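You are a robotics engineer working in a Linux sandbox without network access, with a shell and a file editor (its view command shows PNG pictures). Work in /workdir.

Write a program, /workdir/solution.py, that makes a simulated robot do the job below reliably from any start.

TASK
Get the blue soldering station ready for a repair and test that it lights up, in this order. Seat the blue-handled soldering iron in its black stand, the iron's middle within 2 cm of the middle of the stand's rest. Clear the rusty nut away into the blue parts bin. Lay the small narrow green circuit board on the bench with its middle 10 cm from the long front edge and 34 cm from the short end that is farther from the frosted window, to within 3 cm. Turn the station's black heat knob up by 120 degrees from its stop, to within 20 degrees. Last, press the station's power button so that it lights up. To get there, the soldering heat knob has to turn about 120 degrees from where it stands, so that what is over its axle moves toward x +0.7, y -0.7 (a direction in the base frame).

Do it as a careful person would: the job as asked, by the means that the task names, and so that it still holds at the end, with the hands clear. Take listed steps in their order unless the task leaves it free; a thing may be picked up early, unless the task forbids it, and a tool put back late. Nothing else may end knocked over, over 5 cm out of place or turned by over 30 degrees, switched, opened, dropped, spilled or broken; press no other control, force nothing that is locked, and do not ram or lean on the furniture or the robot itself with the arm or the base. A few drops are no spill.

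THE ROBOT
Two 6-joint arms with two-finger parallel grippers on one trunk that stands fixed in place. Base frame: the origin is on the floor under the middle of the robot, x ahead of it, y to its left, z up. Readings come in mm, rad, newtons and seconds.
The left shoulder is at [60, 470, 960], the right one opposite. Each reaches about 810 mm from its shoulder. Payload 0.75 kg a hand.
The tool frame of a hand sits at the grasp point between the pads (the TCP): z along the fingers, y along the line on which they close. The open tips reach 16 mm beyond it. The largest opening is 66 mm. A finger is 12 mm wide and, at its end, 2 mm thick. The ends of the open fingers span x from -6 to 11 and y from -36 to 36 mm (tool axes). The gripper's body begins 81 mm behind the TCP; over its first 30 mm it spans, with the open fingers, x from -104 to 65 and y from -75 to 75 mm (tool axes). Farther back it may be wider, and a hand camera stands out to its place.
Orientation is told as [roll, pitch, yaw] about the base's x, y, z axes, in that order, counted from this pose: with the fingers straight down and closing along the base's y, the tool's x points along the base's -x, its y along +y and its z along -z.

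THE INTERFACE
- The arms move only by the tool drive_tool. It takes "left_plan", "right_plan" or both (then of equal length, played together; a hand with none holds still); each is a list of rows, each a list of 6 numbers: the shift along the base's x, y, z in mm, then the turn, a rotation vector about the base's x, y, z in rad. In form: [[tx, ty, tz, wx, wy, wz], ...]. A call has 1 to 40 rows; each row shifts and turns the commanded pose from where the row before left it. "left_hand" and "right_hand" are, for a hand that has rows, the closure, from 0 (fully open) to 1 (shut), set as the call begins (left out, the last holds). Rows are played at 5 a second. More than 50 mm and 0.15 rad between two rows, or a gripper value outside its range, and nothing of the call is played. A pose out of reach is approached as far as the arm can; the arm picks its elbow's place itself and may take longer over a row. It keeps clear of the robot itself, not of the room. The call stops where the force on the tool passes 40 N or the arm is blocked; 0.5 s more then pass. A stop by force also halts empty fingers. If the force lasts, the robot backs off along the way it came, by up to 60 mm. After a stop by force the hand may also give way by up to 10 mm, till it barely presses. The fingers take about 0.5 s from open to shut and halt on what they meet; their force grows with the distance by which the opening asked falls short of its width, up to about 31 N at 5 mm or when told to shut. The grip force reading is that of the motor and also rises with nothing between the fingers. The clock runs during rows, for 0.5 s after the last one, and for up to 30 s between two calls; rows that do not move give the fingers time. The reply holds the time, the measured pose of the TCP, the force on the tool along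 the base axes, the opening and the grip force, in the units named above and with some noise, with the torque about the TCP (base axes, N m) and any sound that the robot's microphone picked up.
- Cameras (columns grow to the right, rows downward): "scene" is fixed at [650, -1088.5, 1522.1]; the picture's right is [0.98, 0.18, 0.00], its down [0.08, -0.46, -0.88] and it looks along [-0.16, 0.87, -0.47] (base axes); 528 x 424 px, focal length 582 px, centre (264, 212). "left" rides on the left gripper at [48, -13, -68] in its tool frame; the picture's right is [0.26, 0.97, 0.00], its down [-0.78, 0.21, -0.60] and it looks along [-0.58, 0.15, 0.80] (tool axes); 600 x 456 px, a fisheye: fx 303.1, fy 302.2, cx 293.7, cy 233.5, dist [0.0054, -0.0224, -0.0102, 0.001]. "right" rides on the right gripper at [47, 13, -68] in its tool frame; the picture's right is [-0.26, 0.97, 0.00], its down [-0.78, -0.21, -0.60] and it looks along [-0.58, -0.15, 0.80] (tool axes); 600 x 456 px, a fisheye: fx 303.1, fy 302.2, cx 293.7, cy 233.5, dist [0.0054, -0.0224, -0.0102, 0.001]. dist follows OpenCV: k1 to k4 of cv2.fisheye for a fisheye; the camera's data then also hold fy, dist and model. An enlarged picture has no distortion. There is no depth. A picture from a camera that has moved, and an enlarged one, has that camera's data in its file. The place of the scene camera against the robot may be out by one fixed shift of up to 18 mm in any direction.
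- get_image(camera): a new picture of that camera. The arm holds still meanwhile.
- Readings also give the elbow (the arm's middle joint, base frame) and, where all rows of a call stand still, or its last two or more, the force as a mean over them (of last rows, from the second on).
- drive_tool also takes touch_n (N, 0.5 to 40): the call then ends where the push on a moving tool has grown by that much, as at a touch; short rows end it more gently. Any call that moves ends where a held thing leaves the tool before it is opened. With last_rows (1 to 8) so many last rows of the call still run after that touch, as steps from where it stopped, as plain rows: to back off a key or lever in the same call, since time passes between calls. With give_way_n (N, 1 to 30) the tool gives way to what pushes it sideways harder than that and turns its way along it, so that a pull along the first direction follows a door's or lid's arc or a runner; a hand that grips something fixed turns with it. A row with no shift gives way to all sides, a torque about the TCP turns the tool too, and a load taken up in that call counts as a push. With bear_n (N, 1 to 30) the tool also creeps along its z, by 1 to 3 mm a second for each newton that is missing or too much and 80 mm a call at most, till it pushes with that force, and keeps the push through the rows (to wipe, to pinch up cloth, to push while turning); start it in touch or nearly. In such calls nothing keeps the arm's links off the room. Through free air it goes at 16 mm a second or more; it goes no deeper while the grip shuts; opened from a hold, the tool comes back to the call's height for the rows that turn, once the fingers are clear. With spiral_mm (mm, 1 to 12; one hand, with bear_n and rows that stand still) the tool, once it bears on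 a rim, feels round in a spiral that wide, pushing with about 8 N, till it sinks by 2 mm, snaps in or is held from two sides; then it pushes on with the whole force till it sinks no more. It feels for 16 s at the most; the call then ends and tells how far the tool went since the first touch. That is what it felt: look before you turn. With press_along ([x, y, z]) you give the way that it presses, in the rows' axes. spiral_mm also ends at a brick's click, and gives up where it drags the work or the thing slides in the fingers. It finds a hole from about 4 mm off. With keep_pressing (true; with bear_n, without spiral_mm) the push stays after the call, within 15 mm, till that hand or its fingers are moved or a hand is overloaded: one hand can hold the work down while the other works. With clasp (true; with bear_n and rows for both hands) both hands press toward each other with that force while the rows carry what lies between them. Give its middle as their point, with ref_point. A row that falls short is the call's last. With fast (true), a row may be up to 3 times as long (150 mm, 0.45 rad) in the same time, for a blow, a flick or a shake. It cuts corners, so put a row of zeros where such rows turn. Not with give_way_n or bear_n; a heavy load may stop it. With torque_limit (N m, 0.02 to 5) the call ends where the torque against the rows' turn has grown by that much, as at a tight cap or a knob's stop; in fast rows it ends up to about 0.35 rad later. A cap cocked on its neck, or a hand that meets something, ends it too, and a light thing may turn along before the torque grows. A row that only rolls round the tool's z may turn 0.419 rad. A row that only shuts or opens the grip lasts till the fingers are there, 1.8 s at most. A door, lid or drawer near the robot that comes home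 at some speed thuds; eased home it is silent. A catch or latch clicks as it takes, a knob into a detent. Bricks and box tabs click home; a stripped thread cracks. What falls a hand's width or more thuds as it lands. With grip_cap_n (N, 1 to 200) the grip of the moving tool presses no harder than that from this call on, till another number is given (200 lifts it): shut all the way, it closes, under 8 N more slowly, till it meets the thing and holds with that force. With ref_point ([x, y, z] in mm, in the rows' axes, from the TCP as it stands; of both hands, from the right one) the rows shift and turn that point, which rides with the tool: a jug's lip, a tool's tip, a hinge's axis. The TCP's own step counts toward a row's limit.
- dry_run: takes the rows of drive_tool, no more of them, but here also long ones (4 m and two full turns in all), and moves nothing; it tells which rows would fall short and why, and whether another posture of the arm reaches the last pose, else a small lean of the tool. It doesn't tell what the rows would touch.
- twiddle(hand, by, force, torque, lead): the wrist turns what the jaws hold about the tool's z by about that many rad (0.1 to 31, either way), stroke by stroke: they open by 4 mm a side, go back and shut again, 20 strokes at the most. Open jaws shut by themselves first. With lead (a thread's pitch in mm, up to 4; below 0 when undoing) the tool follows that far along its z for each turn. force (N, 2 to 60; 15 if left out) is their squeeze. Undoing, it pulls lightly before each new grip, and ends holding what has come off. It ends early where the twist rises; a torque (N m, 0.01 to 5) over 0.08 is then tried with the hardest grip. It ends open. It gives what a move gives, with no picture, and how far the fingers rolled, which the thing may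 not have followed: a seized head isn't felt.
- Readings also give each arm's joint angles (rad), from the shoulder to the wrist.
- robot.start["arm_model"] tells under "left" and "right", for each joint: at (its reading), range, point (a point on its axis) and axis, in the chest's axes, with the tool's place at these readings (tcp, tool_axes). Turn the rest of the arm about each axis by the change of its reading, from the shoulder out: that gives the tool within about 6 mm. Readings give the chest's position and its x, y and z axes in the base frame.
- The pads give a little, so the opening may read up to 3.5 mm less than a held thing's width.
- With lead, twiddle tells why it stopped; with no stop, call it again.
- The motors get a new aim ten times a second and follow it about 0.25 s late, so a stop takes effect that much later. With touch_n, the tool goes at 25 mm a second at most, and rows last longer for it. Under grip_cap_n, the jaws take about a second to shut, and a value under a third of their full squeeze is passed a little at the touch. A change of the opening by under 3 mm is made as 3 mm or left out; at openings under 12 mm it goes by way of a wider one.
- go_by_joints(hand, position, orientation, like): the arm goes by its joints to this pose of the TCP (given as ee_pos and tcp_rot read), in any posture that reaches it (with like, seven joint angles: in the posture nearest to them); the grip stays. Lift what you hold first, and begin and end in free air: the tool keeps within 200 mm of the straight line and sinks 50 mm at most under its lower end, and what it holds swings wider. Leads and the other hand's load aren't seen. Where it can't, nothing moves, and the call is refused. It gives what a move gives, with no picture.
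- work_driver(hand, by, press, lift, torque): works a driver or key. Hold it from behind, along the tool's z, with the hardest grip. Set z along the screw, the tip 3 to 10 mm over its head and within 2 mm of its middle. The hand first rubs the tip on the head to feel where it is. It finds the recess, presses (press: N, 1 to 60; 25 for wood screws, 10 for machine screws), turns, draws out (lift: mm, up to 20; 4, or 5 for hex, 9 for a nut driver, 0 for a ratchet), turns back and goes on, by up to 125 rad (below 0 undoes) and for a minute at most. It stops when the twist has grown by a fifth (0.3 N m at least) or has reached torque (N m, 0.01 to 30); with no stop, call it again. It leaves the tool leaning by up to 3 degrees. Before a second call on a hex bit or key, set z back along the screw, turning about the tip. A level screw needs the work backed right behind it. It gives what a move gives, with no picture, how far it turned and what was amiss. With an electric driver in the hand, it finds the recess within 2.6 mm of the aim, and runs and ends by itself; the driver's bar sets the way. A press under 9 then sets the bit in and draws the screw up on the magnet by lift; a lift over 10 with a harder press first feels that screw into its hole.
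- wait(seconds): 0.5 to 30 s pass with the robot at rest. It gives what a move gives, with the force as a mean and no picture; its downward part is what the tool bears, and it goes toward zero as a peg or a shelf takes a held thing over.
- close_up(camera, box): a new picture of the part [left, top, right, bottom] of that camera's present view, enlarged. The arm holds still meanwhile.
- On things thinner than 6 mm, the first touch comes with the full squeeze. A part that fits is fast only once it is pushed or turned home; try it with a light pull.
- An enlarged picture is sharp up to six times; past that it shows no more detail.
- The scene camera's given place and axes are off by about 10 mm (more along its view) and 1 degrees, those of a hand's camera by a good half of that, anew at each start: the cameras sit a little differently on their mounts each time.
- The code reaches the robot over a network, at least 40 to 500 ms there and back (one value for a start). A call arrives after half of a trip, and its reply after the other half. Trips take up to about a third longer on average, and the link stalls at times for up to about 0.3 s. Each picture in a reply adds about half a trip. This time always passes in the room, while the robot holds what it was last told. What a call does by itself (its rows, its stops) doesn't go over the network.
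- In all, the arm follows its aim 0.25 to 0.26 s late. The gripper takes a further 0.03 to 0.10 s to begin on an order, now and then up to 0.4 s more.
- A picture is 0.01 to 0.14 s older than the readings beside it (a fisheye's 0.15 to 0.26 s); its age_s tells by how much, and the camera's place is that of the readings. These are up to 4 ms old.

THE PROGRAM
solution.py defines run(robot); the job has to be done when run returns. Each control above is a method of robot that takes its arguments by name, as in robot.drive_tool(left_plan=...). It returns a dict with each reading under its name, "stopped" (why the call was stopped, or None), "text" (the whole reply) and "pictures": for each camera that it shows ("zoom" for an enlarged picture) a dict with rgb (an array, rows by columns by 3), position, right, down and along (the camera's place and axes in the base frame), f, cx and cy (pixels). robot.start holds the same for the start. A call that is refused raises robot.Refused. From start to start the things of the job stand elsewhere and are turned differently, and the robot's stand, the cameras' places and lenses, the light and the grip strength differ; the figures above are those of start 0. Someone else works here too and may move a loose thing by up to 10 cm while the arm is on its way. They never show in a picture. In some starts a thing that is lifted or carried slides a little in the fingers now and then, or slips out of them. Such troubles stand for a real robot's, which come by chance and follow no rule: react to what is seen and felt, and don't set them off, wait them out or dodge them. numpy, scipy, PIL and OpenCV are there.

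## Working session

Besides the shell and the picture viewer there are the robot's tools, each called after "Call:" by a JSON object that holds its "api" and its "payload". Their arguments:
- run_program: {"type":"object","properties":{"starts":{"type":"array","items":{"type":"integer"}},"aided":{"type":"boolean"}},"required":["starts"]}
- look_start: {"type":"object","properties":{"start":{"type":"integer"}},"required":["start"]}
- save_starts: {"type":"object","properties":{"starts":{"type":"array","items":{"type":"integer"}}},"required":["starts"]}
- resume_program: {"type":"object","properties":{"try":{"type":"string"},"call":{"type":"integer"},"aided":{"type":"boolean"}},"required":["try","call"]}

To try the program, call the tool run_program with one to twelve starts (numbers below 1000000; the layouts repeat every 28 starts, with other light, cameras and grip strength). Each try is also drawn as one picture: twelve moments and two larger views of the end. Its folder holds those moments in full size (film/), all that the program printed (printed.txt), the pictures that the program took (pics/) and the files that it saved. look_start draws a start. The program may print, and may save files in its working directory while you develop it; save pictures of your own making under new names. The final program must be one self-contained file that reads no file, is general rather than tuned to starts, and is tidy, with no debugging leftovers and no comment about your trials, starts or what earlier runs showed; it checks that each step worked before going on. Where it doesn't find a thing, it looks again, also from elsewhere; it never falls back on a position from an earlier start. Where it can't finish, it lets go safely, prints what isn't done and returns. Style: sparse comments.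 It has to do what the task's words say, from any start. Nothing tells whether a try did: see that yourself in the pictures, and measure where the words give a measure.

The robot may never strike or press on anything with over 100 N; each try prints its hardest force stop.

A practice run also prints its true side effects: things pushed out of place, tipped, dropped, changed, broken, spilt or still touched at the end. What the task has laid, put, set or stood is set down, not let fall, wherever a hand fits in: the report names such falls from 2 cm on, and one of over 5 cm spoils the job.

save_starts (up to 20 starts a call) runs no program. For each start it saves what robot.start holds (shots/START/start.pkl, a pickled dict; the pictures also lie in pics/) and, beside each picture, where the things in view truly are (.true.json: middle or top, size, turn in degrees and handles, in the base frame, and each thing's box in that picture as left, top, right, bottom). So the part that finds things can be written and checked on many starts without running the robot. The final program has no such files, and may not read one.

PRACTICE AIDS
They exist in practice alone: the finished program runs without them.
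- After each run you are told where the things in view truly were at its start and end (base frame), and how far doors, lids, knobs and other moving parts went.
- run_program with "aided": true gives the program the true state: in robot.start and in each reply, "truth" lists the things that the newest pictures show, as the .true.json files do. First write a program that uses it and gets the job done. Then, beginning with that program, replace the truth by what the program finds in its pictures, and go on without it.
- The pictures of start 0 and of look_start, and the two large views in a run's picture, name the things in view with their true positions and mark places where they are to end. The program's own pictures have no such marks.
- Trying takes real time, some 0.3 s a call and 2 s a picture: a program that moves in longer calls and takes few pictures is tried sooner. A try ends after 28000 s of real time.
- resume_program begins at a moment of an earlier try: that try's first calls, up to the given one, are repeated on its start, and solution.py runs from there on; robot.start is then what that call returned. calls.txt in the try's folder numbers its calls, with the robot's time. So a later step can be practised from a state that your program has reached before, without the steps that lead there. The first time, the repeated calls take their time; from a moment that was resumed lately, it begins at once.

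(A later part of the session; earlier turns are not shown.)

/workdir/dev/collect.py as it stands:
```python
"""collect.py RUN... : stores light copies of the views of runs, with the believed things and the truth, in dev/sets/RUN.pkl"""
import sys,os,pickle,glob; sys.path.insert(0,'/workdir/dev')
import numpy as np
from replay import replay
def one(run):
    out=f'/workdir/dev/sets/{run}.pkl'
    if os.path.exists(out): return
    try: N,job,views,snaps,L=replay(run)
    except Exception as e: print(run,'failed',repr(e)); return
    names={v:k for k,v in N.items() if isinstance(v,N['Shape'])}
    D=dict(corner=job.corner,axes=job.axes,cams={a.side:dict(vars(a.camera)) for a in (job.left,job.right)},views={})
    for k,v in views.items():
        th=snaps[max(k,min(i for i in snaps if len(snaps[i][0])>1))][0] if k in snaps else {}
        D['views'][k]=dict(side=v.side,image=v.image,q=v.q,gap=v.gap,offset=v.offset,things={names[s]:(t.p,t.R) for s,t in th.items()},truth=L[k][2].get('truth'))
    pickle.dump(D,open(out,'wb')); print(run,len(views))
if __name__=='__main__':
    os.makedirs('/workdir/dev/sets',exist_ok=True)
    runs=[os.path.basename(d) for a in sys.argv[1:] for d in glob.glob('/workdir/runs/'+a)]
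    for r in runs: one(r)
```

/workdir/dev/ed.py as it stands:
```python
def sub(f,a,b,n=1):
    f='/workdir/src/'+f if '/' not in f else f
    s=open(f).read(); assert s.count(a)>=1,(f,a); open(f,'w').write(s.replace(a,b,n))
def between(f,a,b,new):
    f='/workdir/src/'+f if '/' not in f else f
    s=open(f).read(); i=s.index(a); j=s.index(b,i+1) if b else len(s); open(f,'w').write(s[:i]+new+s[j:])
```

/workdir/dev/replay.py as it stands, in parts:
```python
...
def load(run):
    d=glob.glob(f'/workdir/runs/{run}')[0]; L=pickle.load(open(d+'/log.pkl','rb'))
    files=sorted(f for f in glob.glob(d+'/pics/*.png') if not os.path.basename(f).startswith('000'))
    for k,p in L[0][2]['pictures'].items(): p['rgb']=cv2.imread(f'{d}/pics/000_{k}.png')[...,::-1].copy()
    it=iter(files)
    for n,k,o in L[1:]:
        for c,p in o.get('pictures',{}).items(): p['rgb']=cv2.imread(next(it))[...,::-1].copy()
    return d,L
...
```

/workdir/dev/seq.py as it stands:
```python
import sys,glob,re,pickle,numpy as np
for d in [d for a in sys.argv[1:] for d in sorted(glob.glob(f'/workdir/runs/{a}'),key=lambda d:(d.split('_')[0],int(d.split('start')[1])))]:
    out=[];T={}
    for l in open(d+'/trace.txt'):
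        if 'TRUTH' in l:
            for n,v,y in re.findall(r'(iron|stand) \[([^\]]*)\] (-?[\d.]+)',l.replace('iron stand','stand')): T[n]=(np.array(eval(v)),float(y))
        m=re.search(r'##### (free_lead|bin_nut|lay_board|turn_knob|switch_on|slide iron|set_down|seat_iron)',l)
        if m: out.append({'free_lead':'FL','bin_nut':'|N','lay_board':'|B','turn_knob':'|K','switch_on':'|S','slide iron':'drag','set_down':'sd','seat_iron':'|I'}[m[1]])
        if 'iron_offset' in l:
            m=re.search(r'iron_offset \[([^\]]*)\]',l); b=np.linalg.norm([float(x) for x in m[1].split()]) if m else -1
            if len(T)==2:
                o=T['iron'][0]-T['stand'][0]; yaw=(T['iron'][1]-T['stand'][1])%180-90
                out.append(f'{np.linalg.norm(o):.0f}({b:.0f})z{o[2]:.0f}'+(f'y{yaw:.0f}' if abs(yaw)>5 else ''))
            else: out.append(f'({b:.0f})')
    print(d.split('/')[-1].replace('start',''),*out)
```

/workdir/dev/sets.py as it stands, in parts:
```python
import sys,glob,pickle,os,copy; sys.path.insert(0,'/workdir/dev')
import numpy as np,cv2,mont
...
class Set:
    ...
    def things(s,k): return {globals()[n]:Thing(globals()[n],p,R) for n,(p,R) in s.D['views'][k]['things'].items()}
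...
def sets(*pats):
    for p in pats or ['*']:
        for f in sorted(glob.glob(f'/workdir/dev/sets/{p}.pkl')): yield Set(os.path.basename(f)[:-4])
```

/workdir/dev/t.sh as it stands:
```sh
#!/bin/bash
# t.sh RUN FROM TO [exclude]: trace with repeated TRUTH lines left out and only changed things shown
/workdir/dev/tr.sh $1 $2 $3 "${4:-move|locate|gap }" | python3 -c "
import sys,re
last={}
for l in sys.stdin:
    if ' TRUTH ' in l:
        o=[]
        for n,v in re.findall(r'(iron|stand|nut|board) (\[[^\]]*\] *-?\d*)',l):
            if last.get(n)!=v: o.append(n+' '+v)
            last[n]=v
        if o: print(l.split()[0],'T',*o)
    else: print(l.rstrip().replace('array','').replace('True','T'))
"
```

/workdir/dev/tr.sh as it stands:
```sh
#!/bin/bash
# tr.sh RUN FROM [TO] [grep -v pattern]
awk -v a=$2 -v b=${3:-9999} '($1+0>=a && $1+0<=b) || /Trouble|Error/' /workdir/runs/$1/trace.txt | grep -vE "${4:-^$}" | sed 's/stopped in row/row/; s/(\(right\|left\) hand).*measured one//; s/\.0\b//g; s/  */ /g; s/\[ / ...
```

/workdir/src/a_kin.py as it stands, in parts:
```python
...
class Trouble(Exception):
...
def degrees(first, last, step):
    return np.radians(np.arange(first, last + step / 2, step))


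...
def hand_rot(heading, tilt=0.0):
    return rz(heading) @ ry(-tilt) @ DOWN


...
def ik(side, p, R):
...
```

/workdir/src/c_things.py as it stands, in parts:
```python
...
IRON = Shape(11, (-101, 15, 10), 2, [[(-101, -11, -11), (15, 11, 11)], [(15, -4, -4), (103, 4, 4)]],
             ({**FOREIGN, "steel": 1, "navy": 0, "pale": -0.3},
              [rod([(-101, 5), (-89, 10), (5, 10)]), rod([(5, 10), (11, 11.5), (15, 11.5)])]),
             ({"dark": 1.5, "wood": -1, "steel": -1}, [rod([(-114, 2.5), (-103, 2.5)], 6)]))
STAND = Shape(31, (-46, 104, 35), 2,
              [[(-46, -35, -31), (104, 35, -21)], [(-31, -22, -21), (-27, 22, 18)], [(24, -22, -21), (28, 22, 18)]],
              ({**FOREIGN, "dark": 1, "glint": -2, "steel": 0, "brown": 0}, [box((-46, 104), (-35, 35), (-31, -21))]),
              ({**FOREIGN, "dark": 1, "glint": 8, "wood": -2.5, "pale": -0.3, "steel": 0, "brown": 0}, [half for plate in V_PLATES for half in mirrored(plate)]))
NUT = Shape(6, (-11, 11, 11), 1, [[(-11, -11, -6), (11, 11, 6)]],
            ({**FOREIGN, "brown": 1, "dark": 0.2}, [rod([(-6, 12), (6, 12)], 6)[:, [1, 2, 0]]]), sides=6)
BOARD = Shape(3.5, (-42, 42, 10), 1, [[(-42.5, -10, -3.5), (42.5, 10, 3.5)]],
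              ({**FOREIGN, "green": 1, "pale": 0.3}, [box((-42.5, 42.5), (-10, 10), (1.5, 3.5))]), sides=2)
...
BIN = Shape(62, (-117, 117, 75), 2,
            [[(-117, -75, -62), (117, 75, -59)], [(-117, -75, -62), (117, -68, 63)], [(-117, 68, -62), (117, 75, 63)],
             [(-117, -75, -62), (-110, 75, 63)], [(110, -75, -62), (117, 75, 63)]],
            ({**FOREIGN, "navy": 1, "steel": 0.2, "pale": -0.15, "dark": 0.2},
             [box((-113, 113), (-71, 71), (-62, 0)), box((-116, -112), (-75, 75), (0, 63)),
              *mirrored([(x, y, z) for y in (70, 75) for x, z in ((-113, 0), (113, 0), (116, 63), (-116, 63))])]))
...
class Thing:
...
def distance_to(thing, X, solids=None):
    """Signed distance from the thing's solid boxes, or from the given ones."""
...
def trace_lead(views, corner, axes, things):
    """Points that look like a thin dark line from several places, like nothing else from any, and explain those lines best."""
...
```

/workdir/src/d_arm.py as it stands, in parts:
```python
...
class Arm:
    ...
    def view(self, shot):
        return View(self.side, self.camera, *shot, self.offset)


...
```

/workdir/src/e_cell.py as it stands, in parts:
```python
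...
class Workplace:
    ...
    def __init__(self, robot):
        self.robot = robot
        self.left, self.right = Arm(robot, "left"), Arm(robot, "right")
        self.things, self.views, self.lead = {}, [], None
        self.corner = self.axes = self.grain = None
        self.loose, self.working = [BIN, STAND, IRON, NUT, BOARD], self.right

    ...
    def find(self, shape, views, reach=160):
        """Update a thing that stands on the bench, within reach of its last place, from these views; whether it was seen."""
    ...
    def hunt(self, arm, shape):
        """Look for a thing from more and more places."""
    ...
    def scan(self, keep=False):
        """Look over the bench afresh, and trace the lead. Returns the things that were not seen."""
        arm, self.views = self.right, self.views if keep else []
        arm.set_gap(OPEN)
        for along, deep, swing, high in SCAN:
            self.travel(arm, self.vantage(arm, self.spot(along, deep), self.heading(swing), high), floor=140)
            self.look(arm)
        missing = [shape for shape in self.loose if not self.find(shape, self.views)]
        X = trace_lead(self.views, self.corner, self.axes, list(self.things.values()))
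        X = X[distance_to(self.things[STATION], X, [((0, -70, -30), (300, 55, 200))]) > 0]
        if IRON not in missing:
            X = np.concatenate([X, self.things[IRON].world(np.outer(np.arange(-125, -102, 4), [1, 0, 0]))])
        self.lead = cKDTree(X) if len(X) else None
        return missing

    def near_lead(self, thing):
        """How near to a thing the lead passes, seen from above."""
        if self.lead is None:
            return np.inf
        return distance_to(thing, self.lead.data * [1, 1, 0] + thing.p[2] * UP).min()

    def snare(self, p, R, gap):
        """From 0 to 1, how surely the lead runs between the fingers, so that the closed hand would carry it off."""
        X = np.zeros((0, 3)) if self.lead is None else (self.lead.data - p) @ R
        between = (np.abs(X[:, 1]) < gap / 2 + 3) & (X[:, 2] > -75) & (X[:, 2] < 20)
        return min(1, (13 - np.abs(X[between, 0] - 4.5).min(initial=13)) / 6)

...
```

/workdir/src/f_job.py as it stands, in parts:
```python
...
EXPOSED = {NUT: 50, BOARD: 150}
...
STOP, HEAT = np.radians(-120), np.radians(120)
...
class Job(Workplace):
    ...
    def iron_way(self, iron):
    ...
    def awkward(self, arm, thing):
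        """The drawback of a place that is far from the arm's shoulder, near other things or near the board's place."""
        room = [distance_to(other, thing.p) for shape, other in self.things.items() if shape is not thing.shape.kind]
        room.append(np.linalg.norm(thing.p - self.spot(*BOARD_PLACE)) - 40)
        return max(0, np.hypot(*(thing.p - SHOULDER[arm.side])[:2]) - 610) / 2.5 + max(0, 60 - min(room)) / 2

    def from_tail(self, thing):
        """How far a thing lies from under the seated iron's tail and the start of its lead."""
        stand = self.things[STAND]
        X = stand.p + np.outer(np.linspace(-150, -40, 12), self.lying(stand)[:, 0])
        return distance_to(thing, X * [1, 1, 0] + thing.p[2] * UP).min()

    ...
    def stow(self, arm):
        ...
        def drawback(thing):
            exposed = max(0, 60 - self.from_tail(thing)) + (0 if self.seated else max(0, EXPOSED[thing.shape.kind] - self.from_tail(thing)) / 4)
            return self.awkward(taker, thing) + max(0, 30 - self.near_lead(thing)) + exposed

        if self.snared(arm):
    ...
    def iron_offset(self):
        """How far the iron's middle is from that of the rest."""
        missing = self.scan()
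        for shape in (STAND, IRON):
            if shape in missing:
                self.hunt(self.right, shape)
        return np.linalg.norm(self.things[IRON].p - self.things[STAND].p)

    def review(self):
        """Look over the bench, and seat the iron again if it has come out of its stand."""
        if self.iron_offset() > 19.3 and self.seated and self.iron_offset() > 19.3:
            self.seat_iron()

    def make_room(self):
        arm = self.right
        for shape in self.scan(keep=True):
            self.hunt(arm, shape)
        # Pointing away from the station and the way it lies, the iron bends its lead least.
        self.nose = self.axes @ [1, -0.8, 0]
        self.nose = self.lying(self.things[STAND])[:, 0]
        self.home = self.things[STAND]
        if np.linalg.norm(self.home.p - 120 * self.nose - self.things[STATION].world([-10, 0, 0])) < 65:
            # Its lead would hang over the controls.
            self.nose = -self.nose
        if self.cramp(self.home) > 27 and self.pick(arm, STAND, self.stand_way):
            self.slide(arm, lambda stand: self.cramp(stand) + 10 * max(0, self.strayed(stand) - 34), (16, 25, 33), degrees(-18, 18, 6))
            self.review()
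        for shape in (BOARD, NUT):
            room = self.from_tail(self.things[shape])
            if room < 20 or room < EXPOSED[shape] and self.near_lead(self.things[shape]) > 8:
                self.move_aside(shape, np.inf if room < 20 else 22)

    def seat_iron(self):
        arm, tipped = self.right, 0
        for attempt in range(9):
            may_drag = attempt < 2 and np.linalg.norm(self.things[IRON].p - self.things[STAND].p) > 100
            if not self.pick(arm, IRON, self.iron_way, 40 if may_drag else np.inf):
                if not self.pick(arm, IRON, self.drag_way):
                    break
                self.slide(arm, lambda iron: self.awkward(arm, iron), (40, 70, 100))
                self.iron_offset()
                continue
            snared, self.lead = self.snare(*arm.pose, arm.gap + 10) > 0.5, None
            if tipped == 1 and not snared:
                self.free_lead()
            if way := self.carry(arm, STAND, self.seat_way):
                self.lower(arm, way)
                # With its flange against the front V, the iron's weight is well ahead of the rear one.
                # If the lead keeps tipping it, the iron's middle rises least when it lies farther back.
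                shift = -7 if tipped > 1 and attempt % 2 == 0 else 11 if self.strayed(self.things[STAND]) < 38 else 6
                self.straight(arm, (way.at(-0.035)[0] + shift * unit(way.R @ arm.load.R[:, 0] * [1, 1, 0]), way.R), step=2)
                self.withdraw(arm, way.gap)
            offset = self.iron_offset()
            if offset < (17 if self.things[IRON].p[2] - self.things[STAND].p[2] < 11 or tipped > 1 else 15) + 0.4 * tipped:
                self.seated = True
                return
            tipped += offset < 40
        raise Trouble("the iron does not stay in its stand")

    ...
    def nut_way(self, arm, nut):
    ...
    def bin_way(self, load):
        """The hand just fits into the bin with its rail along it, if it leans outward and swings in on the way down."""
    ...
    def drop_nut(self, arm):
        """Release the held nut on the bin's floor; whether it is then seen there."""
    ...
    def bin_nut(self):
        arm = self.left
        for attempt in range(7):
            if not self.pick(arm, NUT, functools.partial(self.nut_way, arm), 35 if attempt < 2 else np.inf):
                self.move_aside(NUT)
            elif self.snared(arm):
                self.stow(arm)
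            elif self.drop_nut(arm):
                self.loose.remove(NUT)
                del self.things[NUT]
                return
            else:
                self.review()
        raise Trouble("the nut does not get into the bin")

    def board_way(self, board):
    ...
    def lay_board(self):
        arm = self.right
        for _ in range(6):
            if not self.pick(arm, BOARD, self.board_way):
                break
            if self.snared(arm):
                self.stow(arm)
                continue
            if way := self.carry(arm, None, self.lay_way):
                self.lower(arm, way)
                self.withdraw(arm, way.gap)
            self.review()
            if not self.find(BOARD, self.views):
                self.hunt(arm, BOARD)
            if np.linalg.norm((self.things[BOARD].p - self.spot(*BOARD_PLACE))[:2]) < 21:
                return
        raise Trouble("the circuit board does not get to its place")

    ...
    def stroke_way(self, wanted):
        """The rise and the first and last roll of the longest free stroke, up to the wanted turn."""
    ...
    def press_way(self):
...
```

```bash
cd /workdir; cat > /tmp/e.py <<'EOF'
import sys; sys.path.insert(0,'/workdir/dev')
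from ed import *
c,d,e,f='c_things.py','d_arm.py','e_cell.py','f_job.py'
sub(e,'''and trace the lead. Returns the things that were not seen."""''','''and trace the lead."""''')
sub(e,'        missing = [shape for shape in self.loose','        self.missing = [shape for shape in self.loose')
sub(e,'if IRON not in missing:','if IRON not in self.missing:')
sub(e,'''        return missing

''','''
    def make_sure(self, *shapes):
        for shape in shapes:
            if shape in self.missing:
                self.hunt(self.right, shape)

''')
sub(e,'self.loose, self.working = [BIN, STAND, IRON, NUT, BOARD], self.right','self.loose, self.missing, self.working = [BIN, STAND, IRON, NUT, BOARD], [], self.right')
sub(f,'''        missing = self.scan()
        for shape in (STAND, IRON):
            if shape in missing:
                self.hunt(self.right, shape)
''','''        self.scan()
        self.make_sure(STAND, IRON)
''')
sub(f,'''        for shape in self.scan(keep=True):
            self.hunt(arm, shape)
''','''        self.scan(keep=True)
        self.make_sure(*self.loose)
''')
sub(f,'''            if not self.find(BOARD, self.views):
                self.hunt(arm, BOARD)
''','''            self.make_sure(BOARD)
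''')
sub(f,'tipped > 1 and attempt % 2 == 0','tipped in (2, 4, 6)')
sub(f,'''            exposed = max(0, 60 - self.from_tail(thing)) + (0 if self.seated else max(0, EXPOSED[thing.shape.kind] - self.from_tail(thing)) / 4)
            return self.awkward(taker, thing) + max(0, 30 - self.near_lead(thing)) + exposed
''','''            cost = self.awkward(taker, thing) + max(0, 30 - self.near_lead(thing)) + max(0, 60 - self.from_tail(thing))
            if not self.seated:
                cost += max(0, EXPOSED[thing.shape.kind] + 20 - self.from_tail(thing)) / 4
            if not self.seated and taker is self.right:
                # The slack of the lead will go toward the bench's near end.
                cost += max(0, 260 - (thing.p - self.corner) @ self.axes[:, 0]) / 8
            return cost
''')
between(f,'''            elif self.drop_nut(arm):''','''        raise Trouble("the nut does not get''','''            else:
                seen = self.drop_nut(arm)
                if not seen:
                    self.review()
                if seen or distance_to(self.things[BIN], self.things[NUT].p, [BIN.bounds]) < 0:
                    self.loose.remove(NUT)
                    del self.things[NUT]
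                    return
''')
EOF
python3 /tmp/e.py && dev/build.sh; cat > dev/p5.py <<'EOF'
exec(open('/workdir/dev/sets.py').read())
import time
class Rb: start=pickle.load(open('/workdir/shots/0/start.pkl','rb'))
def c(w,j): return '  -' if w is None else '%3.0f t%2.0f g%d s%.1f'%(w.cost,np.degrees(np.arccos(-w.R[2,2])),w.gap,j.snare(w.p,w.R,w.gap))
for S in sets(*sys.argv[1:]):
    j=Job(Rb); j.corner,j.axes=S.corner,S.axes
    for a in (j.left,j.right): a.read=ik(a.side,np.array([350,-200 if a is j.right else 200,1100.]),hand_rot(0))
    ks=S.keys[-6:]; V=[S.view(k) for k in ks]; j.things=S.things(ks[-1]); t=time.time()
    X=trace_lead(V,S.corner,S.axes,list(j.things.values())); j.lead=cKDTree(X)
    N,B=j.things[NUT],j.things[BOARD]; w=j.nut_way(j.left,N)
    out=f'{S.run} nut near {j.near_lead(N):.0f} L {c(w,j)} R {c(j.nut_way(j.right,N),j)} | board near {j.near_lead(B):.0f} {c(j.board_way(B),j)}'
    if w: j.left.load=Thing(NUT,(N.p-w.p)@w.R,w.R.T@N.R); out+=' | bin '+c(j.bin_way(j.left.load),j); j.left.load=None
    try: out+=' | knob %.0f'%j.stroke_way(HEAT).cost
    except Trouble: out+=' | knob -'
    print(out,'press',c(j.press_way(),j),'iron',c(j.iron_way(j.things[IRON]),j) if setattr(j,'nose',j.things[IRON].R[:,0]) is None else 0,'%.0fs'%(time.time()-t),flush=True)
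EOF
python3 dev/p5.py '020*'
```

```text
020_start11 nut near 28 L   0 t 0 g46 s0.0 R   2 t16 g46 s0.0 | board near 69   2 t 7 g44 s0.0 | bin   4 t26 g32 s0.0 | knob 9 press   3 t58 g0 s0.0 iron   9 t12 g42 s0.0 4s
020_start13 nut near 64 L   0 t 0 g46 s0.0 R   0 t 0 g46 s0.0 | board near -4  34 t24 g31 s0.0 | bin  11 t31 g32 s0.0 | knob 13 press  13 t58 g0 s0.0 iron  13 t17 g50 s0.0 5s
020_start16 nut near 65 L   1 t 8 g46 s0.0 R   0 t 0 g46 s0.0 | board near -4  27 t21 g31 s0.0 | bin   6 t26 g32 s0.0 | knob 5 press   3 t62 g0 s0.0 iron   3 t 8 g50 s0.0 4s
020_start17 nut near 3 L  14 t22 g33 s0.0 R  12 t22 g33 s0.0 | board near 139   0 t 0 g44 s0.0 | bin  42 t43 g32 s0.0 | knob 13 press   8 t39 g0 s0.0 iron   2 t 1 g50 s0.0 4s
020_start18 nut near 89 L   0 t 0 g46 s0.0 R  10 t40 g46 s0.0 | board near 77   3 t21 g44 s0.0 | bin  13 t31 g32 s0.0 | knob 30 press  19 t64 g0 s0.0 iron  11 t17 g50 s0.0 4s
020_start21 nut near 41 L   1 t 8 g46 s0.0 R   1 t 8 g46 s0.0 | board near 70   0 t 0 g44 s0.0 | bin   6 t31 g32 s0.0 | knob 7 press   3 t62 g0 s0.0 iron   4 t21 g50 s0.0 4s
020_start23 nut near 6 L   4 t24 g46 s0.0 R   1 t 8 g46 s0.0 | board near -4  50 t21 g44 s1.0 | bin   1 t18 g32 s0.0 | knob 4 press   3 t59 g0 s0.0 iron   7 t18 g50 s0.0 4s
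020_start26 nut near 47 L  12 t33 g46 s0.0 R   4 t24 g46 s0.0 | board near 80   1 t 7 g44 s0.0 | bin  33 t37 g32 s0.0 | knob 7 press   3 t55 g0 s0.0 iron   3 t 9 g50 s0.0 6s
020_start4 nut near 43 L   3 t24 g46 s0.0 R   0 t 0 g46 s0.0 | board near -4  48 t 0 g44 s1.0 | bin   7 t26 g32 s0.0 | knob 6 press   3 t62 g0 s0.0 iron   3 t 8 g50 s0.0 6s
020_start5 nut near -4 L  47 t41 g33 s0.4 R  47 t41 g33 s0.4 | board near 100   3 t 0 g44 s0.0 | bin   8 t31 g32 s0.0 | knob 6 press   3 t62 g0 s0.0 iron   3 t 8 g50 s0.0 5s
020_start6 nut near 66 L   1 t 8 g46 s0.0 R   0 t 0 g46 s0.0 | board near 92   0 t 0 g44 s0.0 | bin   5 t26 g32 s0.0 | knob 5 press   3 t62 g0 s0.0 iron   6 t 6 g50 s0.0 5s
020_start9 nut near -1 L  50 t22 g33 s0.7 R  42 t11 g33 s0.6 | board near -4   6 t 0 g31 s0.0 | bin   7 t26 g32 s0.0 | knob 5 press   3 t62 g0 s0.0 iron   5 t 4 g50 s0.0 6s
```

Call:
{"api": "run_program", "payload": {"starts": [4,5,6,9,11,13,16,17,18,21,23,24], "aided": true}}

```text
start 4: the program ran to its end; ended at 450 s after 190 calls; force stops 0; side effects: none; picture: runs/021_start4/film.png
truly, at the start (base frame, mm): soldering iron middle [620.0, -302.0, 911.0], turned -44.0 degrees; iron stand top [436.0, -192.0, 931.0], turned -31.0 degrees; rusty nut middle [396.0, -40.0, 906.0], turned -173.0 degrees; salvage bin middle [566.0, 113.0, 962.0], turned 135.0 degrees; green circuit board middle [339.0, -93.0, 903.0], turned 45.0 degrees; soldering heat knob middle [635.0, -109.0, 926.0], turned to 0.0 degrees (shut 0.0, open 240.0); soldering station power button middle [597.0, -62.0, 926.0], slid to -0.0 (shut 0.0, open 2.0); soldering iron stand middle [452.0, -166.0, 924.0], turned -31.0 degrees; soldering iron lead middle [459.0, -88.0, 917.0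]
truly, at the end (base frame, mm): soldering iron middle [430.0, -206.0, 937.0], turned -118.0 degrees; iron stand top [435.0, -194.0, 931.0], turned -31.0 degrees; rusty nut middle [594.0, 80.0, 910.0], turned 73.0 degrees; salvage bin middle [566.0, 113.0, 963.0], turned 135.0 degrees; green circuit board middle [537.0, -258.0, 903.0], turned 45.0 degrees; soldering heat knob middle [636.0, -109.0, 926.0], turned to 122.5 degrees (shut 0.0, open 240.0); soldering station power button middle [597.0, -62.0, 926.0], slid to -0.0 (shut 0.0, open 2.0); soldering iron stand middle [450.0, -168.0, 924.0], turned -31.0 degrees
truly, parts that move: soldering heat knob turns from 0 (shut) to 240 (open) degrees: 0 at the start, 0 to 122.5 on the way, 122.5 at the end; soldering station power button slides from 0 (shut) to 2 (open) mm: -0 at the start, -0 to 0.6 on the way, -0 at the end; left test bench drawer slides from 0 (shut) to 415 (open) mm: 0 at the start, 0 to 0 on the way, 0 at the end

start 5: the program ran to its end; ended at 663 s after 267 calls; force stops 0; side effects: none; picture: runs/021_start5/film.png
truly, at the start (base frame, mm): soldering iron middle [533.0, -244.0, 911.0], turned -45.0 degrees; iron stand top [394.0, -109.0, 931.0], turned -55.0 degrees; rusty nut middle [449.0, 28.0, 906.0], turned -42.0 degrees; salvage bin middle [566.0, 113.0, 962.0], turned 135.0 degrees; green circuit board middle [317.0, -91.0, 903.0], turned 45.0 degrees; soldering heat knob middle [635.0, -108.0, 926.0], turned to 0.0 degrees (shut 0.0, open 240.0); soldering station power button middle [597.0, -62.0, 926.0], slid to -0.0 (shut 0.0, open 2.0)
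truly, at the end (base frame, mm): soldering iron middle [387.0, -117.0, 937.0], turned -141.0 degrees; iron stand top [394.0, -109.0, 931.0], turned -55.0 degrees; rusty nut middle [591.0, 91.0, 910.0], turned -22.0 degrees; salvage bin middle [559.0, 129.0, 962.0], turned 133.0 degrees; green circuit board middle [538.0, -257.0, 903.0], turned 45.0 degrees; soldering heat knob middle [588.0, -111.0, 926.0], turned to 114.1 degrees (shut 0.0, open 240.0); soldering station power button middle [542.0, -72.0, 926.0], slid to -0.0 (shut 0.0, open 2.0); soldering iron stand middle [419.0, -92.0, 924.0], turned -55.0 degrees
truly, parts that move: soldering heat knob turns from 0 (shut) to 240 (open) degrees: 0 at the start, 0 to 114.1 on the way, 114.1 at the end; soldering station power button slides from 0 (shut) to 2 (open) mm: -0 at the start, -0 to 1.1 on the way, -0 at the end; left test bench drawer slides from 0 (shut) to 415 (open) mm: 0 at the start, 0 to 0 on the way, 0 at the end

start 6: the program ran to its end; ended at 487 s after 209 calls; force stops 0; side effects: none; picture: runs/021_start6/film.png
truly, at the start (base frame, mm): soldering iron middle [663.0, -184.0, 911.0], turned -46.0 degrees; iron stand top [349.0, -146.0, 931.0], turned -46.0 degrees; rusty nut middle [354.0, -6.0, 906.0], turned -114.0 degrees; salvage bin middle [566.0, 113.0, 962.0], turned 135.0 degrees; green circuit board middle [442.0, -12.0, 903.0], turned 45.0 degrees; soldering heat knob middle [635.0, -109.0, 926.0], turned to 0.0 degrees (shut 0.0, open 240.0); soldering station power button middle [597.0, -62.0, 926.0], slid to -0.0 (shut 0.0, open 2.0); soldering iron stand middle [370.0, -125.0, 924.0], turned -46.0 degrees; soldering iron lead middle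 [553.0, -117.0, 908.0]
truly, at the end (base frame, mm): soldering iron middle [342.0, -156.0, 938.0], turned -131.0 degrees; iron stand top [349.0, -146.0, 931.0], turned -46.0 degrees; rusty nut middle [591.0, 90.0, 910.0], turned -78.0 degrees; salvage bin middle [560.0, 122.0, 963.0], turned 131.0 degrees; green circuit board middle [535.0, -257.0, 903.0], turned 45.0 degrees; soldering heat knob middle [638.0, -110.0, 926.0], turned to 114.4 degrees (shut 0.0, open 240.0); soldering station power button middle [599.0, -64.0, 926.0], slid to -0.0 (shut 0.0, open 2.0); soldering iron stand middle [370.0, -125.0, 924.0], turned -46.0 degrees; soldering iron lead middle [439.0, -89.0, 928.0]
truly, parts that move: soldering heat knob turns from 0 (shut) to 240 (open) degrees: 0 at the start, 0 to 114.4 on the way, 114.4 at the end; soldering station power button slides from 0 (shut) to 2 (open) mm: -0 at the start, -0 to 1.4 on the way, -0 at the end; left test bench drawer slides from 0 (shut) to 415 (open) mm: 0 at the start, 0 to 0 on the way, 0 at the end

start 9: the program ran to its end; ended at 758 s after 316 calls; force stops 0; side effects: none; picture: runs/021_start9/film.png
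truly, at the start (base frame, mm): soldering iron middle [666.0, -244.0, 911.0], turned -45.0 degrees; iron stand top [388.0, -196.0, 931.0], turned -29.0 degrees; rusty nut middle [392.0, -62.0, 906.0], turned 122.0 degrees; salvage bin middle [566.0, 113.0, 962.0], turned 135.0 degrees; green circuit board middle [311.0, -35.0, 903.0], turned 45.0 degrees; soldering heat knob middle [635.0, -108.0, 926.0], turned to 0.0 degrees (shut 0.0, open 240.0); soldering station power button middle [597.0, -62.0, 926.0], slid to -0.0 (shut 0.0, open 2.0); soldering iron stand middle [403.0, -170.0, 924.0], turned -29.0 degrees
truly, at the end (base frame, mm): soldering iron middle [381.0, -210.0, 936.0], turned -119.0 degrees; iron stand top [387.0, -198.0, 931.0], turned -29.0 degrees; rusty nut middle [593.0, 89.0, 910.0], turned 51.0 degrees; salvage bin middle [566.0, 113.0, 963.0], turned 135.0 degrees; green circuit board middle [535.0, -258.0, 903.0], turned 74.0 degrees; soldering heat knob middle [635.0, -108.0, 926.0], turned to 117.1 degrees (shut 0.0, open 240.0); soldering station power button middle [597.0, -62.0, 926.0], slid to -0.0 (shut 0.0, open 2.0); soldering iron stand middle [402.0, -172.0, 924.0], turned -29.0 degrees
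truly, parts that move: soldering heat knob turns from 0 (shut) to 240 (open) degrees: 0 at the start, 0 to 117.1 on the way, 117.1 at the end; soldering station power button slides from 0 (shut) to 2 (open) mm: -0 at the start, -0 to 1.2 on the way, -0 at the end

start 11: the program ran to its end; ended at 339 s after 157 calls; force stops 1, the hardest at 40 N; side effects: none; picture: runs/021_start11/film.png
truly, at the start (base frame, mm): soldering iron middle [589.0, -178.0, 911.0], turned -45.0 degrees; iron stand top [507.0, -32.0, 931.0], turned 132.0 degrees; rusty nut middle [392.0, 37.0, 906.0], turned -133.0 degrees; salvage bin middle [592.0, 175.0, 962.0], turned 136.0 degrees; green circuit board middle [346.0, -73.0, 903.0], turned 45.0 degrees; soldering heat knob middle [671.0, -73.0, 926.0], turned to 0.0 degrees (shut 0.0, open 240.0); soldering station power button middle [632.0, -27.0, 926.0], slid to -0.0 (shut 0.0, open 2.0)
truly, at the end (base frame, mm): soldering iron middle [511.0, -70.0, 930.0], turned -97.0 degrees; iron stand top [497.0, -47.0, 931.0], turned 135.0 degrees; rusty nut middle [392.0, 37.0, 906.0], turned -133.0 degrees; salvage bin middle [592.0, 175.0, 963.0], turned 136.0 degrees; green circuit board middle [346.0, -73.0, 903.0], turned 45.0 degrees; soldering heat knob middle [671.0, -73.0, 926.0], turned to 0.0 degrees (shut 0.0, open 240.0); soldering station power button middle [632.0, -27.0, 926.0], slid to -0.0 (shut 0.0, open 2.0)
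truly, parts that move: soldering heat knob turns from 0 (shut) to 240 (open) degrees: 0 at the start, 0 to 0 on the way, 0 at the end; soldering station power button slides from 0 (shut) to 2 (open) mm: -0 at the start, -0 to -0 on the way, -0 at the end; left test bench drawer slides from 0 (shut) to 415 (open) mm: 0 at the start, 0 to 0 on the way, 0 at the end
Stopped: the iron could not be gripped. Not done: iron in its stand, nut in the bin, circuit board in its place, heat knob turned up, station switched on.

start 13: the program ran to its end; ended at 586 s after 227 calls; force stops 0; side effects: none; picture: runs/021_start13/film.png
truly, at the start (base frame, mm): soldering iron middle [585.0, -314.0, 911.0], turned -45.0 degrees; iron stand top [513.0, -73.0, 931.0], turned 11.0 degrees; rusty nut middle [299.0, -26.0, 906.0], turned 44.0 degrees; salvage bin middle [601.0, 148.0, 962.0], turned 135.0 degrees; green circuit board middle [407.0, 16.0, 903.0], turned 45.0 degrees; soldering heat knob middle [671.0, -73.0, 926.0], turned to 0.0 degrees (shut 0.0, open 240.0); soldering station power button middle [632.0, -27.0, 926.0], slid to -0.0 (shut 0.0, open 2.0)
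truly, at the end (base frame, mm): soldering iron middle [516.0, -83.0, 936.0], turned -77.0 degrees; iron stand top [513.0, -72.0, 931.0], turned 11.0 degrees; rusty nut middle [635.0, 118.0, 910.0], turned -118.0 degrees; salvage bin middle [601.0, 148.0, 963.0], turned 135.0 degrees; green circuit board middle [573.0, -223.0, 903.0], turned 45.0 degrees; soldering heat knob middle [670.0, -74.0, 926.0], turned to 114.8 degrees (shut 0.0, open 240.0); soldering station power button middle [632.0, -27.0, 926.0], slid to -0.0 (shut 0.0, open 2.0)
truly, parts that move: soldering heat knob turns from 0 (shut) to 240 (open) degrees: 0 at the start, 0 to 114.8 on the way, 114.8 at the end; soldering station power button slides from 0 (shut) to 2 (open) mm: -0 at the start, -0 to 1.5 on the way, -0 at the end; left test bench drawer slides from 0 (shut) to 415 (open) mm: 0 at the start, 0 to 0 on the way, 0 at the end

start 16: the program ran to its end; ended at 600 s after 243 calls; force stops 0; side effects: none; picture: runs/021_start16/film.png
truly, at the start (base frame, mm): soldering iron middle [530.0, -343.0, 911.0], turned -45.0 degrees; iron stand top [400.0, -141.0, 931.0], turned 139.0 degrees; rusty nut middle [457.0, -61.0, 906.0], turned 38.0 degrees; salvage bin middle [566.0, 113.0, 962.0], turned 135.0 degrees; green circuit board middle [383.0, -57.0, 903.0], turned 45.0 degrees; soldering heat knob middle [635.0, -109.0, 926.0], turned to 0.0 degrees (shut 0.0, open 240.0); soldering station power button middle [597.0, -62.0, 926.0], slid to -0.0 (shut 0.0, open 2.0); soldering iron stand middle [380.0, -164.0, 924.0], turned 139.0 degrees; soldering iron lead middle [445.0, -162.0, 904.0]
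truly, at the end (base frame, mm): soldering iron middle [393.0, -150.0, 936.0], turned -129.0 degrees; iron stand top [398.0, -144.0, 931.0], turned 139.0 degrees; rusty nut middle [605.0, 77.0, 910.0], turned 96.0 degrees; salvage bin middle [566.0, 113.0, 963.0], turned 135.0 degrees; green circuit board middle [538.0, -257.0, 903.0], turned 45.0 degrees; soldering heat knob middle [634.0, -108.0, 926.0], turned to 116.7 degrees (shut 0.0, open 240.0); soldering station power button middle [596.0, -62.0, 926.0], slid to -0.0 (shut 0.0, open 2.0); soldering iron stand middle [378.0, -166.0, 924.0], turned 139.0 degrees; soldering iron lead middle [454.0, -64.0, 925.0]
truly, parts that move: soldering heat knob turns from 0 (shut) to 240 (open) degrees: 0 at the start, 0 to 116.7 on the way, 116.7 at the end; soldering station power button slides from 0 (shut) to 2 (open) mm: -0 at the start, -0 to 1.5 on the way, -0 at the end; left test bench drawer slides from 0 (shut) to 415 (open) mm: 0 at the start, 0 to 0 on the way, 0 at the end

start 17: the program ran to its end; ended at 291 s after 128 calls; force stops 0; side effects: key board on the floor; key board was dropped, not set down; picture: runs/021_start17/film.png
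truly, at the start (base frame, mm): soldering iron middle [482.0, -383.0, 911.0], turned -44.0 degrees; iron stand top [490.0, -150.0, 931.0], turned 102.0 degrees; rusty nut middle [407.0, -13.0, 906.0], turned -51.0 degrees; salvage bin middle [566.0, 42.0, 962.0], turned 135.0 degrees; green circuit board middle [338.0, -132.0, 903.0], turned 45.0 degrees; soldering heat knob middle [635.0, -179.0, 926.0], turned to 0.0 degrees (shut 0.0, open 240.0); soldering station power button middle [597.0, -133.0, 926.0], slid to -0.0 (shut 0.0, open 2.0); soldering iron lead middle [407.0, -139.0, 904.0]; soldering iron stand middle [460.0, -156.0, 924.0], turned 102.0 degrees
truly, at the end (base frame, mm): soldering iron middle [489.0, -179.0, 936.0], turned -5.0 degrees; iron stand top [476.0, -179.0, 931.0], turned 83.0 degrees; rusty nut middle [407.0, -13.0, 906.0], turned -51.0 degrees; salvage bin middle [565.0, 44.0, 963.0], turned 134.0 degrees; green circuit board middle [248.0, -190.0, 3.0], turned -29.0 degrees; test bench top top [983.0, -460.0, 900.0], turned -45.0 degrees; soldering heat knob middle [635.0, -179.0, 926.0], turned to 0.0 degrees (shut 0.0, open 240.0); soldering station power button middle [597.0, -133.0, 926.0], slid to -0.0 (shut 0.0, open 2.0); soldering iron stand middle [446.0, -175.0, 924.0], turned 83.0 degrees; soldering iron lead middle [392.0, -90.0, 909.0]
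truly, parts that move: soldering heat knob turns from 0 (shut) to 240 (open) degrees: 0 at the start, 0 to 0 on the way, 0 at the end; soldering station power button slides from 0 (shut) to 2 (open) mm: -0 at the start, -0 to -0 on the way, -0 at the end; left test bench drawer slides from 0 (shut) to 415 (open) mm: 0 at the start, 0 to 0 on the way, 0 at the end
Stopped: the circuit board is not in sight. Not done: iron in its stand, nut in the bin, circuit board in its place, heat knob turned up, station switched on.

start 18: the program ran to its end; ended at 741 s after 272 calls; force stops 1, the hardest at 40 N; side effects: none; picture: runs/021_start18/film.png
truly, at the start (base frame, mm): soldering iron middle [642.0, -229.0, 911.0], turned -45.0 degrees; iron stand top [459.0, -15.0, 931.0], turned -42.0 degrees; rusty nut middle [434.0, 105.0, 906.0], turned -65.0 degrees; salvage bin middle [636.0, 184.0, 962.0], turned 135.0 degrees; green circuit board middle [348.0, 4.0, 903.0], turned 45.0 degrees; soldering heat knob middle [706.0, -38.0, 926.0], turned to 0.0 degrees (shut 0.0, open 240.0); soldering station power button middle [668.0, 9.0, 926.0], slid to -0.0 (shut 0.0, open 2.0)
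truly, at the end (base frame, mm): soldering iron middle [454.0, -21.0, 940.0], turned -131.0 degrees; iron stand top [459.0, -15.0, 931.0], turned -42.0 degrees; rusty nut middle [669.0, 151.0, 910.0], turned 152.0 degrees; salvage bin middle [636.0, 184.0, 963.0], turned 135.0 degrees; green circuit board middle [612.0, -188.0, 903.0], turned 44.0 degrees; soldering heat knob middle [702.0, -37.0, 926.0], turned to 106.9 degrees (shut 0.0, open 240.0); soldering station power button middle [665.0, 10.0, 926.0], slid to -0.0 (shut 0.0, open 2.0)
truly, parts that move: soldering heat knob turns from 0 (shut) to 240 (open) degrees: 0 at the start, 0 to 106.9 on the way, 106.9 at the end; soldering station power button slides from 0 (shut) to 2 (open) mm: -0 at the start, -0 to 1.5 on the way, -0 at the end; left test bench drawer slides from 0 (shut) to 415 (open) mm: 0 at the start, 0 to 0 on the way, 0 at the end

start 21: the program ran to its end; ended at 1049 s after 451 calls; force stops 1, the hardest at 40 N; side effects: none; picture: runs/021_start21/film.png
truly, at the start (base frame, mm): soldering iron middle [693.0, -233.0, 911.0], turned -45.0 degrees; iron stand top [480.0, -96.0, 931.0], turned 112.0 degrees; rusty nut middle [379.0, -4.0, 906.0], turned 140.0 degrees; salvage bin middle [566.0, 113.0, 962.0], turned 135.0 degrees; green circuit board middle [326.0, -97.0, 903.0], turned 45.0 degrees; soldering heat knob middle [635.0, -109.0, 926.0], turned to 0.0 degrees (shut 0.0, open 240.0); soldering station power button middle [597.0, -62.0, 926.0], slid to -0.0 (shut 0.0, open 2.0); soldering iron stand middle [453.0, -108.0, 924.0], turned 112.0 degrees; soldering iron lead middle [506.0, -94.0, 911.0]
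truly, at the end (base frame, mm): soldering iron middle [488.0, -116.0, 936.0], turned 3.0 degrees; iron stand top [476.0, -116.0, 931.0], turned 95.0 degrees; rusty nut middle [597.0, 80.0, 910.0], turned 160.0 degrees; salvage bin middle [565.0, 112.0, 963.0], turned 135.0 degrees; green circuit board middle [541.0, -258.0, 903.0], turned 45.0 degrees; soldering heat knob middle [640.0, -109.0, 926.0], turned to 120.6 degrees (shut 0.0, open 240.0); soldering station power button middle [600.0, -64.0, 926.0], slid to -0.0 (shut 0.0, open 2.0); soldering iron stand middle [446.0, -118.0, 924.0], turned 95.0 degrees; soldering iron lead middle [424.0, -98.0, 914.0]
truly, parts that move: soldering heat knob turns from 0 (shut) to 240 (open) degrees: 0 at the start, 0 to 120.6 on the way, 120.6 at the end; soldering station power button slides from 0 (shut) to 2 (open) mm: -0 at the start, -0 to 1.4 on the way, -0 at the end; left test bench drawer slides from 0 (shut) to 415 (open) mm: 0 at the start, 0 to 0 on the way, 0 at the end

start 23: the program ran to its end; ended at 532 s after 219 calls; force stops 0; side effects: none; picture: runs/021_start23/film.png
truly, at the start (base frame, mm): soldering iron middle [524.0, -340.0, 911.0], turned -45.0 degrees; iron stand top [378.0, -207.0, 931.0], turned 60.0 degrees; rusty nut middle [374.0, -80.0, 906.0], turned -136.0 degrees; salvage bin middle [495.0, 102.0, 962.0], turned 136.0 degrees; green circuit board middle [418.0, -86.0, 903.0], turned 45.0 degrees; soldering heat knob middle [600.0, -144.0, 926.0], turned to 0.0 degrees (shut 0.0, open 240.0); soldering station power button middle [562.0, -98.0, 926.0], slid to -0.0 (shut 0.0, open 2.0); soldering iron stand middle [352.0, -192.0, 924.0],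 turned 60.0 degrees; soldering iron lead middle [461.0, -139.0, 907.0]
truly, at the end (base frame, mm): soldering iron middle [388.0, -214.0, 940.0], turned -35.0 degrees; iron stand top [379.0, -206.0, 931.0], turned 60.0 degrees; rusty nut middle [525.0, 71.0, 910.0], turned -138.0 degrees; salvage bin middle [495.0, 102.0, 963.0], turned 136.0 degrees; green circuit board middle [502.0, -294.0, 903.0], turned 180.0 degrees; soldering heat knob middle [600.0, -144.0, 926.0], turned to 116.3 degrees (shut 0.0, open 240.0); soldering station power button middle [561.0, -98.0, 926.0], slid to -0.0 (shut 0.0, open 2.0); soldering iron stand middle [353.0, -190.0, 924.0], turned 60.0 degrees; soldering iron lead middle [384.0, -91.0, 917.0]
truly, parts that move: soldering heat knob turns from 0 (shut) to 240 (open) degrees: 0 at the start, 0 to 116.3 on the way, 116.3 at the end; soldering station power button slides from 0 (shut) to 2 (open) mm: -0 at the start, -0 to 1.1 on the way, -0 at the end

start 24: the program ran to its end; ended at 572 s after 242 calls; force stops 0; side effects: none; picture: runs/021_start24/film.png
truly, at the start (base frame, mm): soldering iron middle [558.0, -200.0, 911.0], turned -44.0 degrees; iron stand top [338.0, -164.0, 931.0], turned -126.0 degrees; rusty nut middle [423.0, -30.0, 906.0], turned -12.0 degrees; salvage bin middle [566.0, 113.0, 962.0], turned 135.0 degrees; green circuit board middle [285.0, -54.0, 903.0], turned 45.0 degrees; soldering heat knob middle [635.0, -108.0, 926.0], turned to 0.0 degrees (shut 0.0, open 240.0); soldering station power button middle [597.0, -62.0, 926.0], slid to -0.0 (shut 0.0, open 2.0); soldering iron stand middle [363.0, -182.0, 924.0], turned -126.0 degrees
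truly, at the end (base frame, mm): soldering iron middle [348.0, -171.0, 941.0], turned -38.0 degrees; iron stand top [343.0, -166.0, 931.0], turned -126.0 degrees; rusty nut middle [604.0, 82.0, 910.0], turned 126.0 degrees; salvage bin middle [566.0, 113.0, 963.0], turned 135.0 degrees; green circuit board middle [537.0, -255.0, 903.0], turned 90.0 degrees; soldering heat knob middle [637.0, -109.0, 926.0], turned to 126.9 degrees (shut 0.0, open 240.0); soldering station power button middle [598.0, -64.0, 926.0], slid to -0.0 (shut 0.0, open 2.0); soldering iron stand middle [367.0, -184.0, 924.0], turned -126.0 degrees
truly, parts that move: soldering heat knob turns from 0 (shut) to 240 (open) degrees: 0 at the start, 0 to 126.9 on the way, 126.9 at the end; soldering station power button slides from 0 (shut) to 2 (open) mm: -0 at the start, -0 to 1.4 on the way, -0 at the end; left test bench drawer slides from 0 (shut) to 415 (open) mm: 0 at the start, 0 to 0 on the way, 0 at the end
```

```bash
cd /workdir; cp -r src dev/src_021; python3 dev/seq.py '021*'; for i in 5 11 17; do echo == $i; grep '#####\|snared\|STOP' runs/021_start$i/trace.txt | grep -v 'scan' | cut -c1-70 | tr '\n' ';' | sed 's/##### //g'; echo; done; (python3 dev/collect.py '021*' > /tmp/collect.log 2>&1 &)
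```

```text
021_4 |I 13(12)z5 |N 13(13)z5 |B 13(12)z5 |K 14(13)z6 |S 14(13)z6
021_5 |I 12(12)z5 |N 13(12)z7 12(11)z6 12(11)z6 12(12)z6 |B 12(12)z6 |K 12(12)z6 |S 12(12)z6
021_6 sd 317(317)z-20y-90 |I 14(13)z7 |N 14(13)z7 |B 14(13)z7 |K 14(14)z7 |S 14(13)z7
021_9 sd 283(282)z-20y74 |I 13(13)z5 |N 13(12)z5 13(12)z5 13(12)z5 14(12)z5 |B 14(12)z5 14(11)z5 |K 14(12)z5 |S 14(12)z5
021_11 160(160)z-20y-83 |I 18(17)z15y17 FL 14(51)z11y12
021_13 sd 252(250)z-20y34 |I 12(12)z5 |N 12(12)z5 |B 12(11)z5 |K 12(12)z5 |S 12(11)z5
021_16 sd 241(239)z-20y86 sd 241(238)z-20y86 |I 9(10)z5 |N 9(10)z5 |B 9(10)z5 |K 9(9)z5 |S 9(9)z5
021_17 204(202)z-20y-37 138(139)z-20y-34 |I 14(12)z5
021_18 sd 282(280)z-20y87 |I 12(13)z9 |N sd 12(13)z9 12(14)z9 |B 12(13)z9 |K 12(13)z9 |S 12(14)z9
021_21 256(253)z-20y-48 sd 256(253)z-20y-48 |I 14(70)z7y6 13(71)z6 15(13)z7 |N 15(73)z7 15(71)z7 |I 13(12)z5 |B 13(12)z5 13(12)z5 |K 13(13)z5 |S 13(12)z5
021_23 sd 199(195)z-20y-15 |I 15(15)z9 |N 15(15)z9 |B 15(15)z9 |K 15(14)z9 |S 15(15)z9
021_24 sd 224(223)z-20y-8 |I 12(13)z10 |N 12(14)z10 12(13)z10 |B 12(13)z10 |K 12(13)z10 |S 12(13)z10
== 5
19 make_room;33 seat_iron;41 hunt stand;64 uncover_board;64 bin_nut;64 move_aside nut;71 stow;71 snared True near -1 gate 0.6;71 slide;75 review;97 snared True near -3 gate 0.5;97 stow;97 snared True near -3 gate 0.5;97 slide;100 review;122 snared True near 3 gate 0.3;122 stow;122 snared True near 3 gate 0.3;122 slide;126 review;147 snared False near 49 gate 0.0;163 review;177 lay_board;184 snared False near 80 gate 0.0;191 review;204 turn_knob;225 review;238 switch_on;253 review;
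== 11
19 make_room;39 slide;43 review;56 seat_iron;64 hunt stand;69 STOP stopped in row 5 (right hand): the force on the tool passed it;99 free_lead;102 hunt stand;136 hunt iron;
== 17
19 make_room;39 slide;42 review;55 move_aside circuit board;61 stow;61 snared True near -3 gate 0.0;61 slide;65 review;78 seat_iron;86 hunt stand;110 uncover_board;110 move_aside circuit board;113 hunt circuit board;
```

```bash
cd /workdir; dev/t.sh 021_start17 15 115 'locate|gap .* ->|move|find (bin|nut|stand)' | cut -c1-170
```

```text
15 T iron [482,-383,911] -44 stand [490,-150,931] 102 nut [407,-13,906] -51 board [338,-132,903] 45
19 ##### make_room
19 ##### scan
33 stand_way cost 0 gap 26 z [0 0 -10] x [8.3 -5.6 0 ]
39 ##### slide
42 ##### review
42 ##### scan
45 T stand [473,-180,931] 83
55 iron_offset [-35.2 198.2 -20 ] strayed 35 ('q 0.78','dir',([-8.1,5.9,0 ]))
55 board_way cost 3.1 gap 31 z [0 -1.2 -9.9] x [0.1 -9.9 1.2]
55 board_way cost 3.1 gap 31 z [0 -1.2 -9.9] x [0.1 -9.9 1.2]
61 ##### stow
61 snared T near -3 gate 0
61 ##### slide
65 ##### review
65 ##### scan
68 T iron [388,-287,911] -41 board [248,-190,3] -29
78 iron_offset [69.9 118.3 -20 ] strayed 35 ('q 0.82','dir',([-8.5,5.3,0 ]))
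78 ##### seat_iron
78 iron_way cost 0.7 gap 50 z [0 0 -10] x [10 0.8 0 ]
84 seat_way cost 0.3 gap 36 z [-0.8 -0.6 -9.9] x [8 5.9 -1 ]
86 T iron [479,-180,980] -10
86 load iron was [6.8 -0 5.7] now [6.8 -0 5.7] turn [0 0 0] q 0.00 KEPT
86 ##### hunt stand
88 T iron [472,-121,1077] 0
88 load iron was [6.8 -0 5.7] now [6.8 -0 5.7] turn [0 0 0] q 0.00 KEPT
88 seat_way cost 0.3 gap 36 z [-0.8 -0.7 -9.9] x [7.6 6.4 -1 ]
90 T iron [480,-178,981] -6
90 load iron was [6.8 -0 5.7] now [6.8 -0 5.7] turn [0 0 0] q 0.00 KEPT
96 ##### scan
100 T iron [489,-179,936] -5 stand [476,-179,931] 83
110 iron_offset [-10 0.2 6.4] strayed 33 ('q 0.98','dir',([-10 ,-0.2,-0.8]))
110 ##### uncover_board
110 board_way cost 0 gap 44 z [0 -0 -10] x [0.1 -10 0 ]
110 board_way cost 0 gap 44 z [0 -0 -10] x [0.1 -10 0 ]
113 ##### hunt cboard
```

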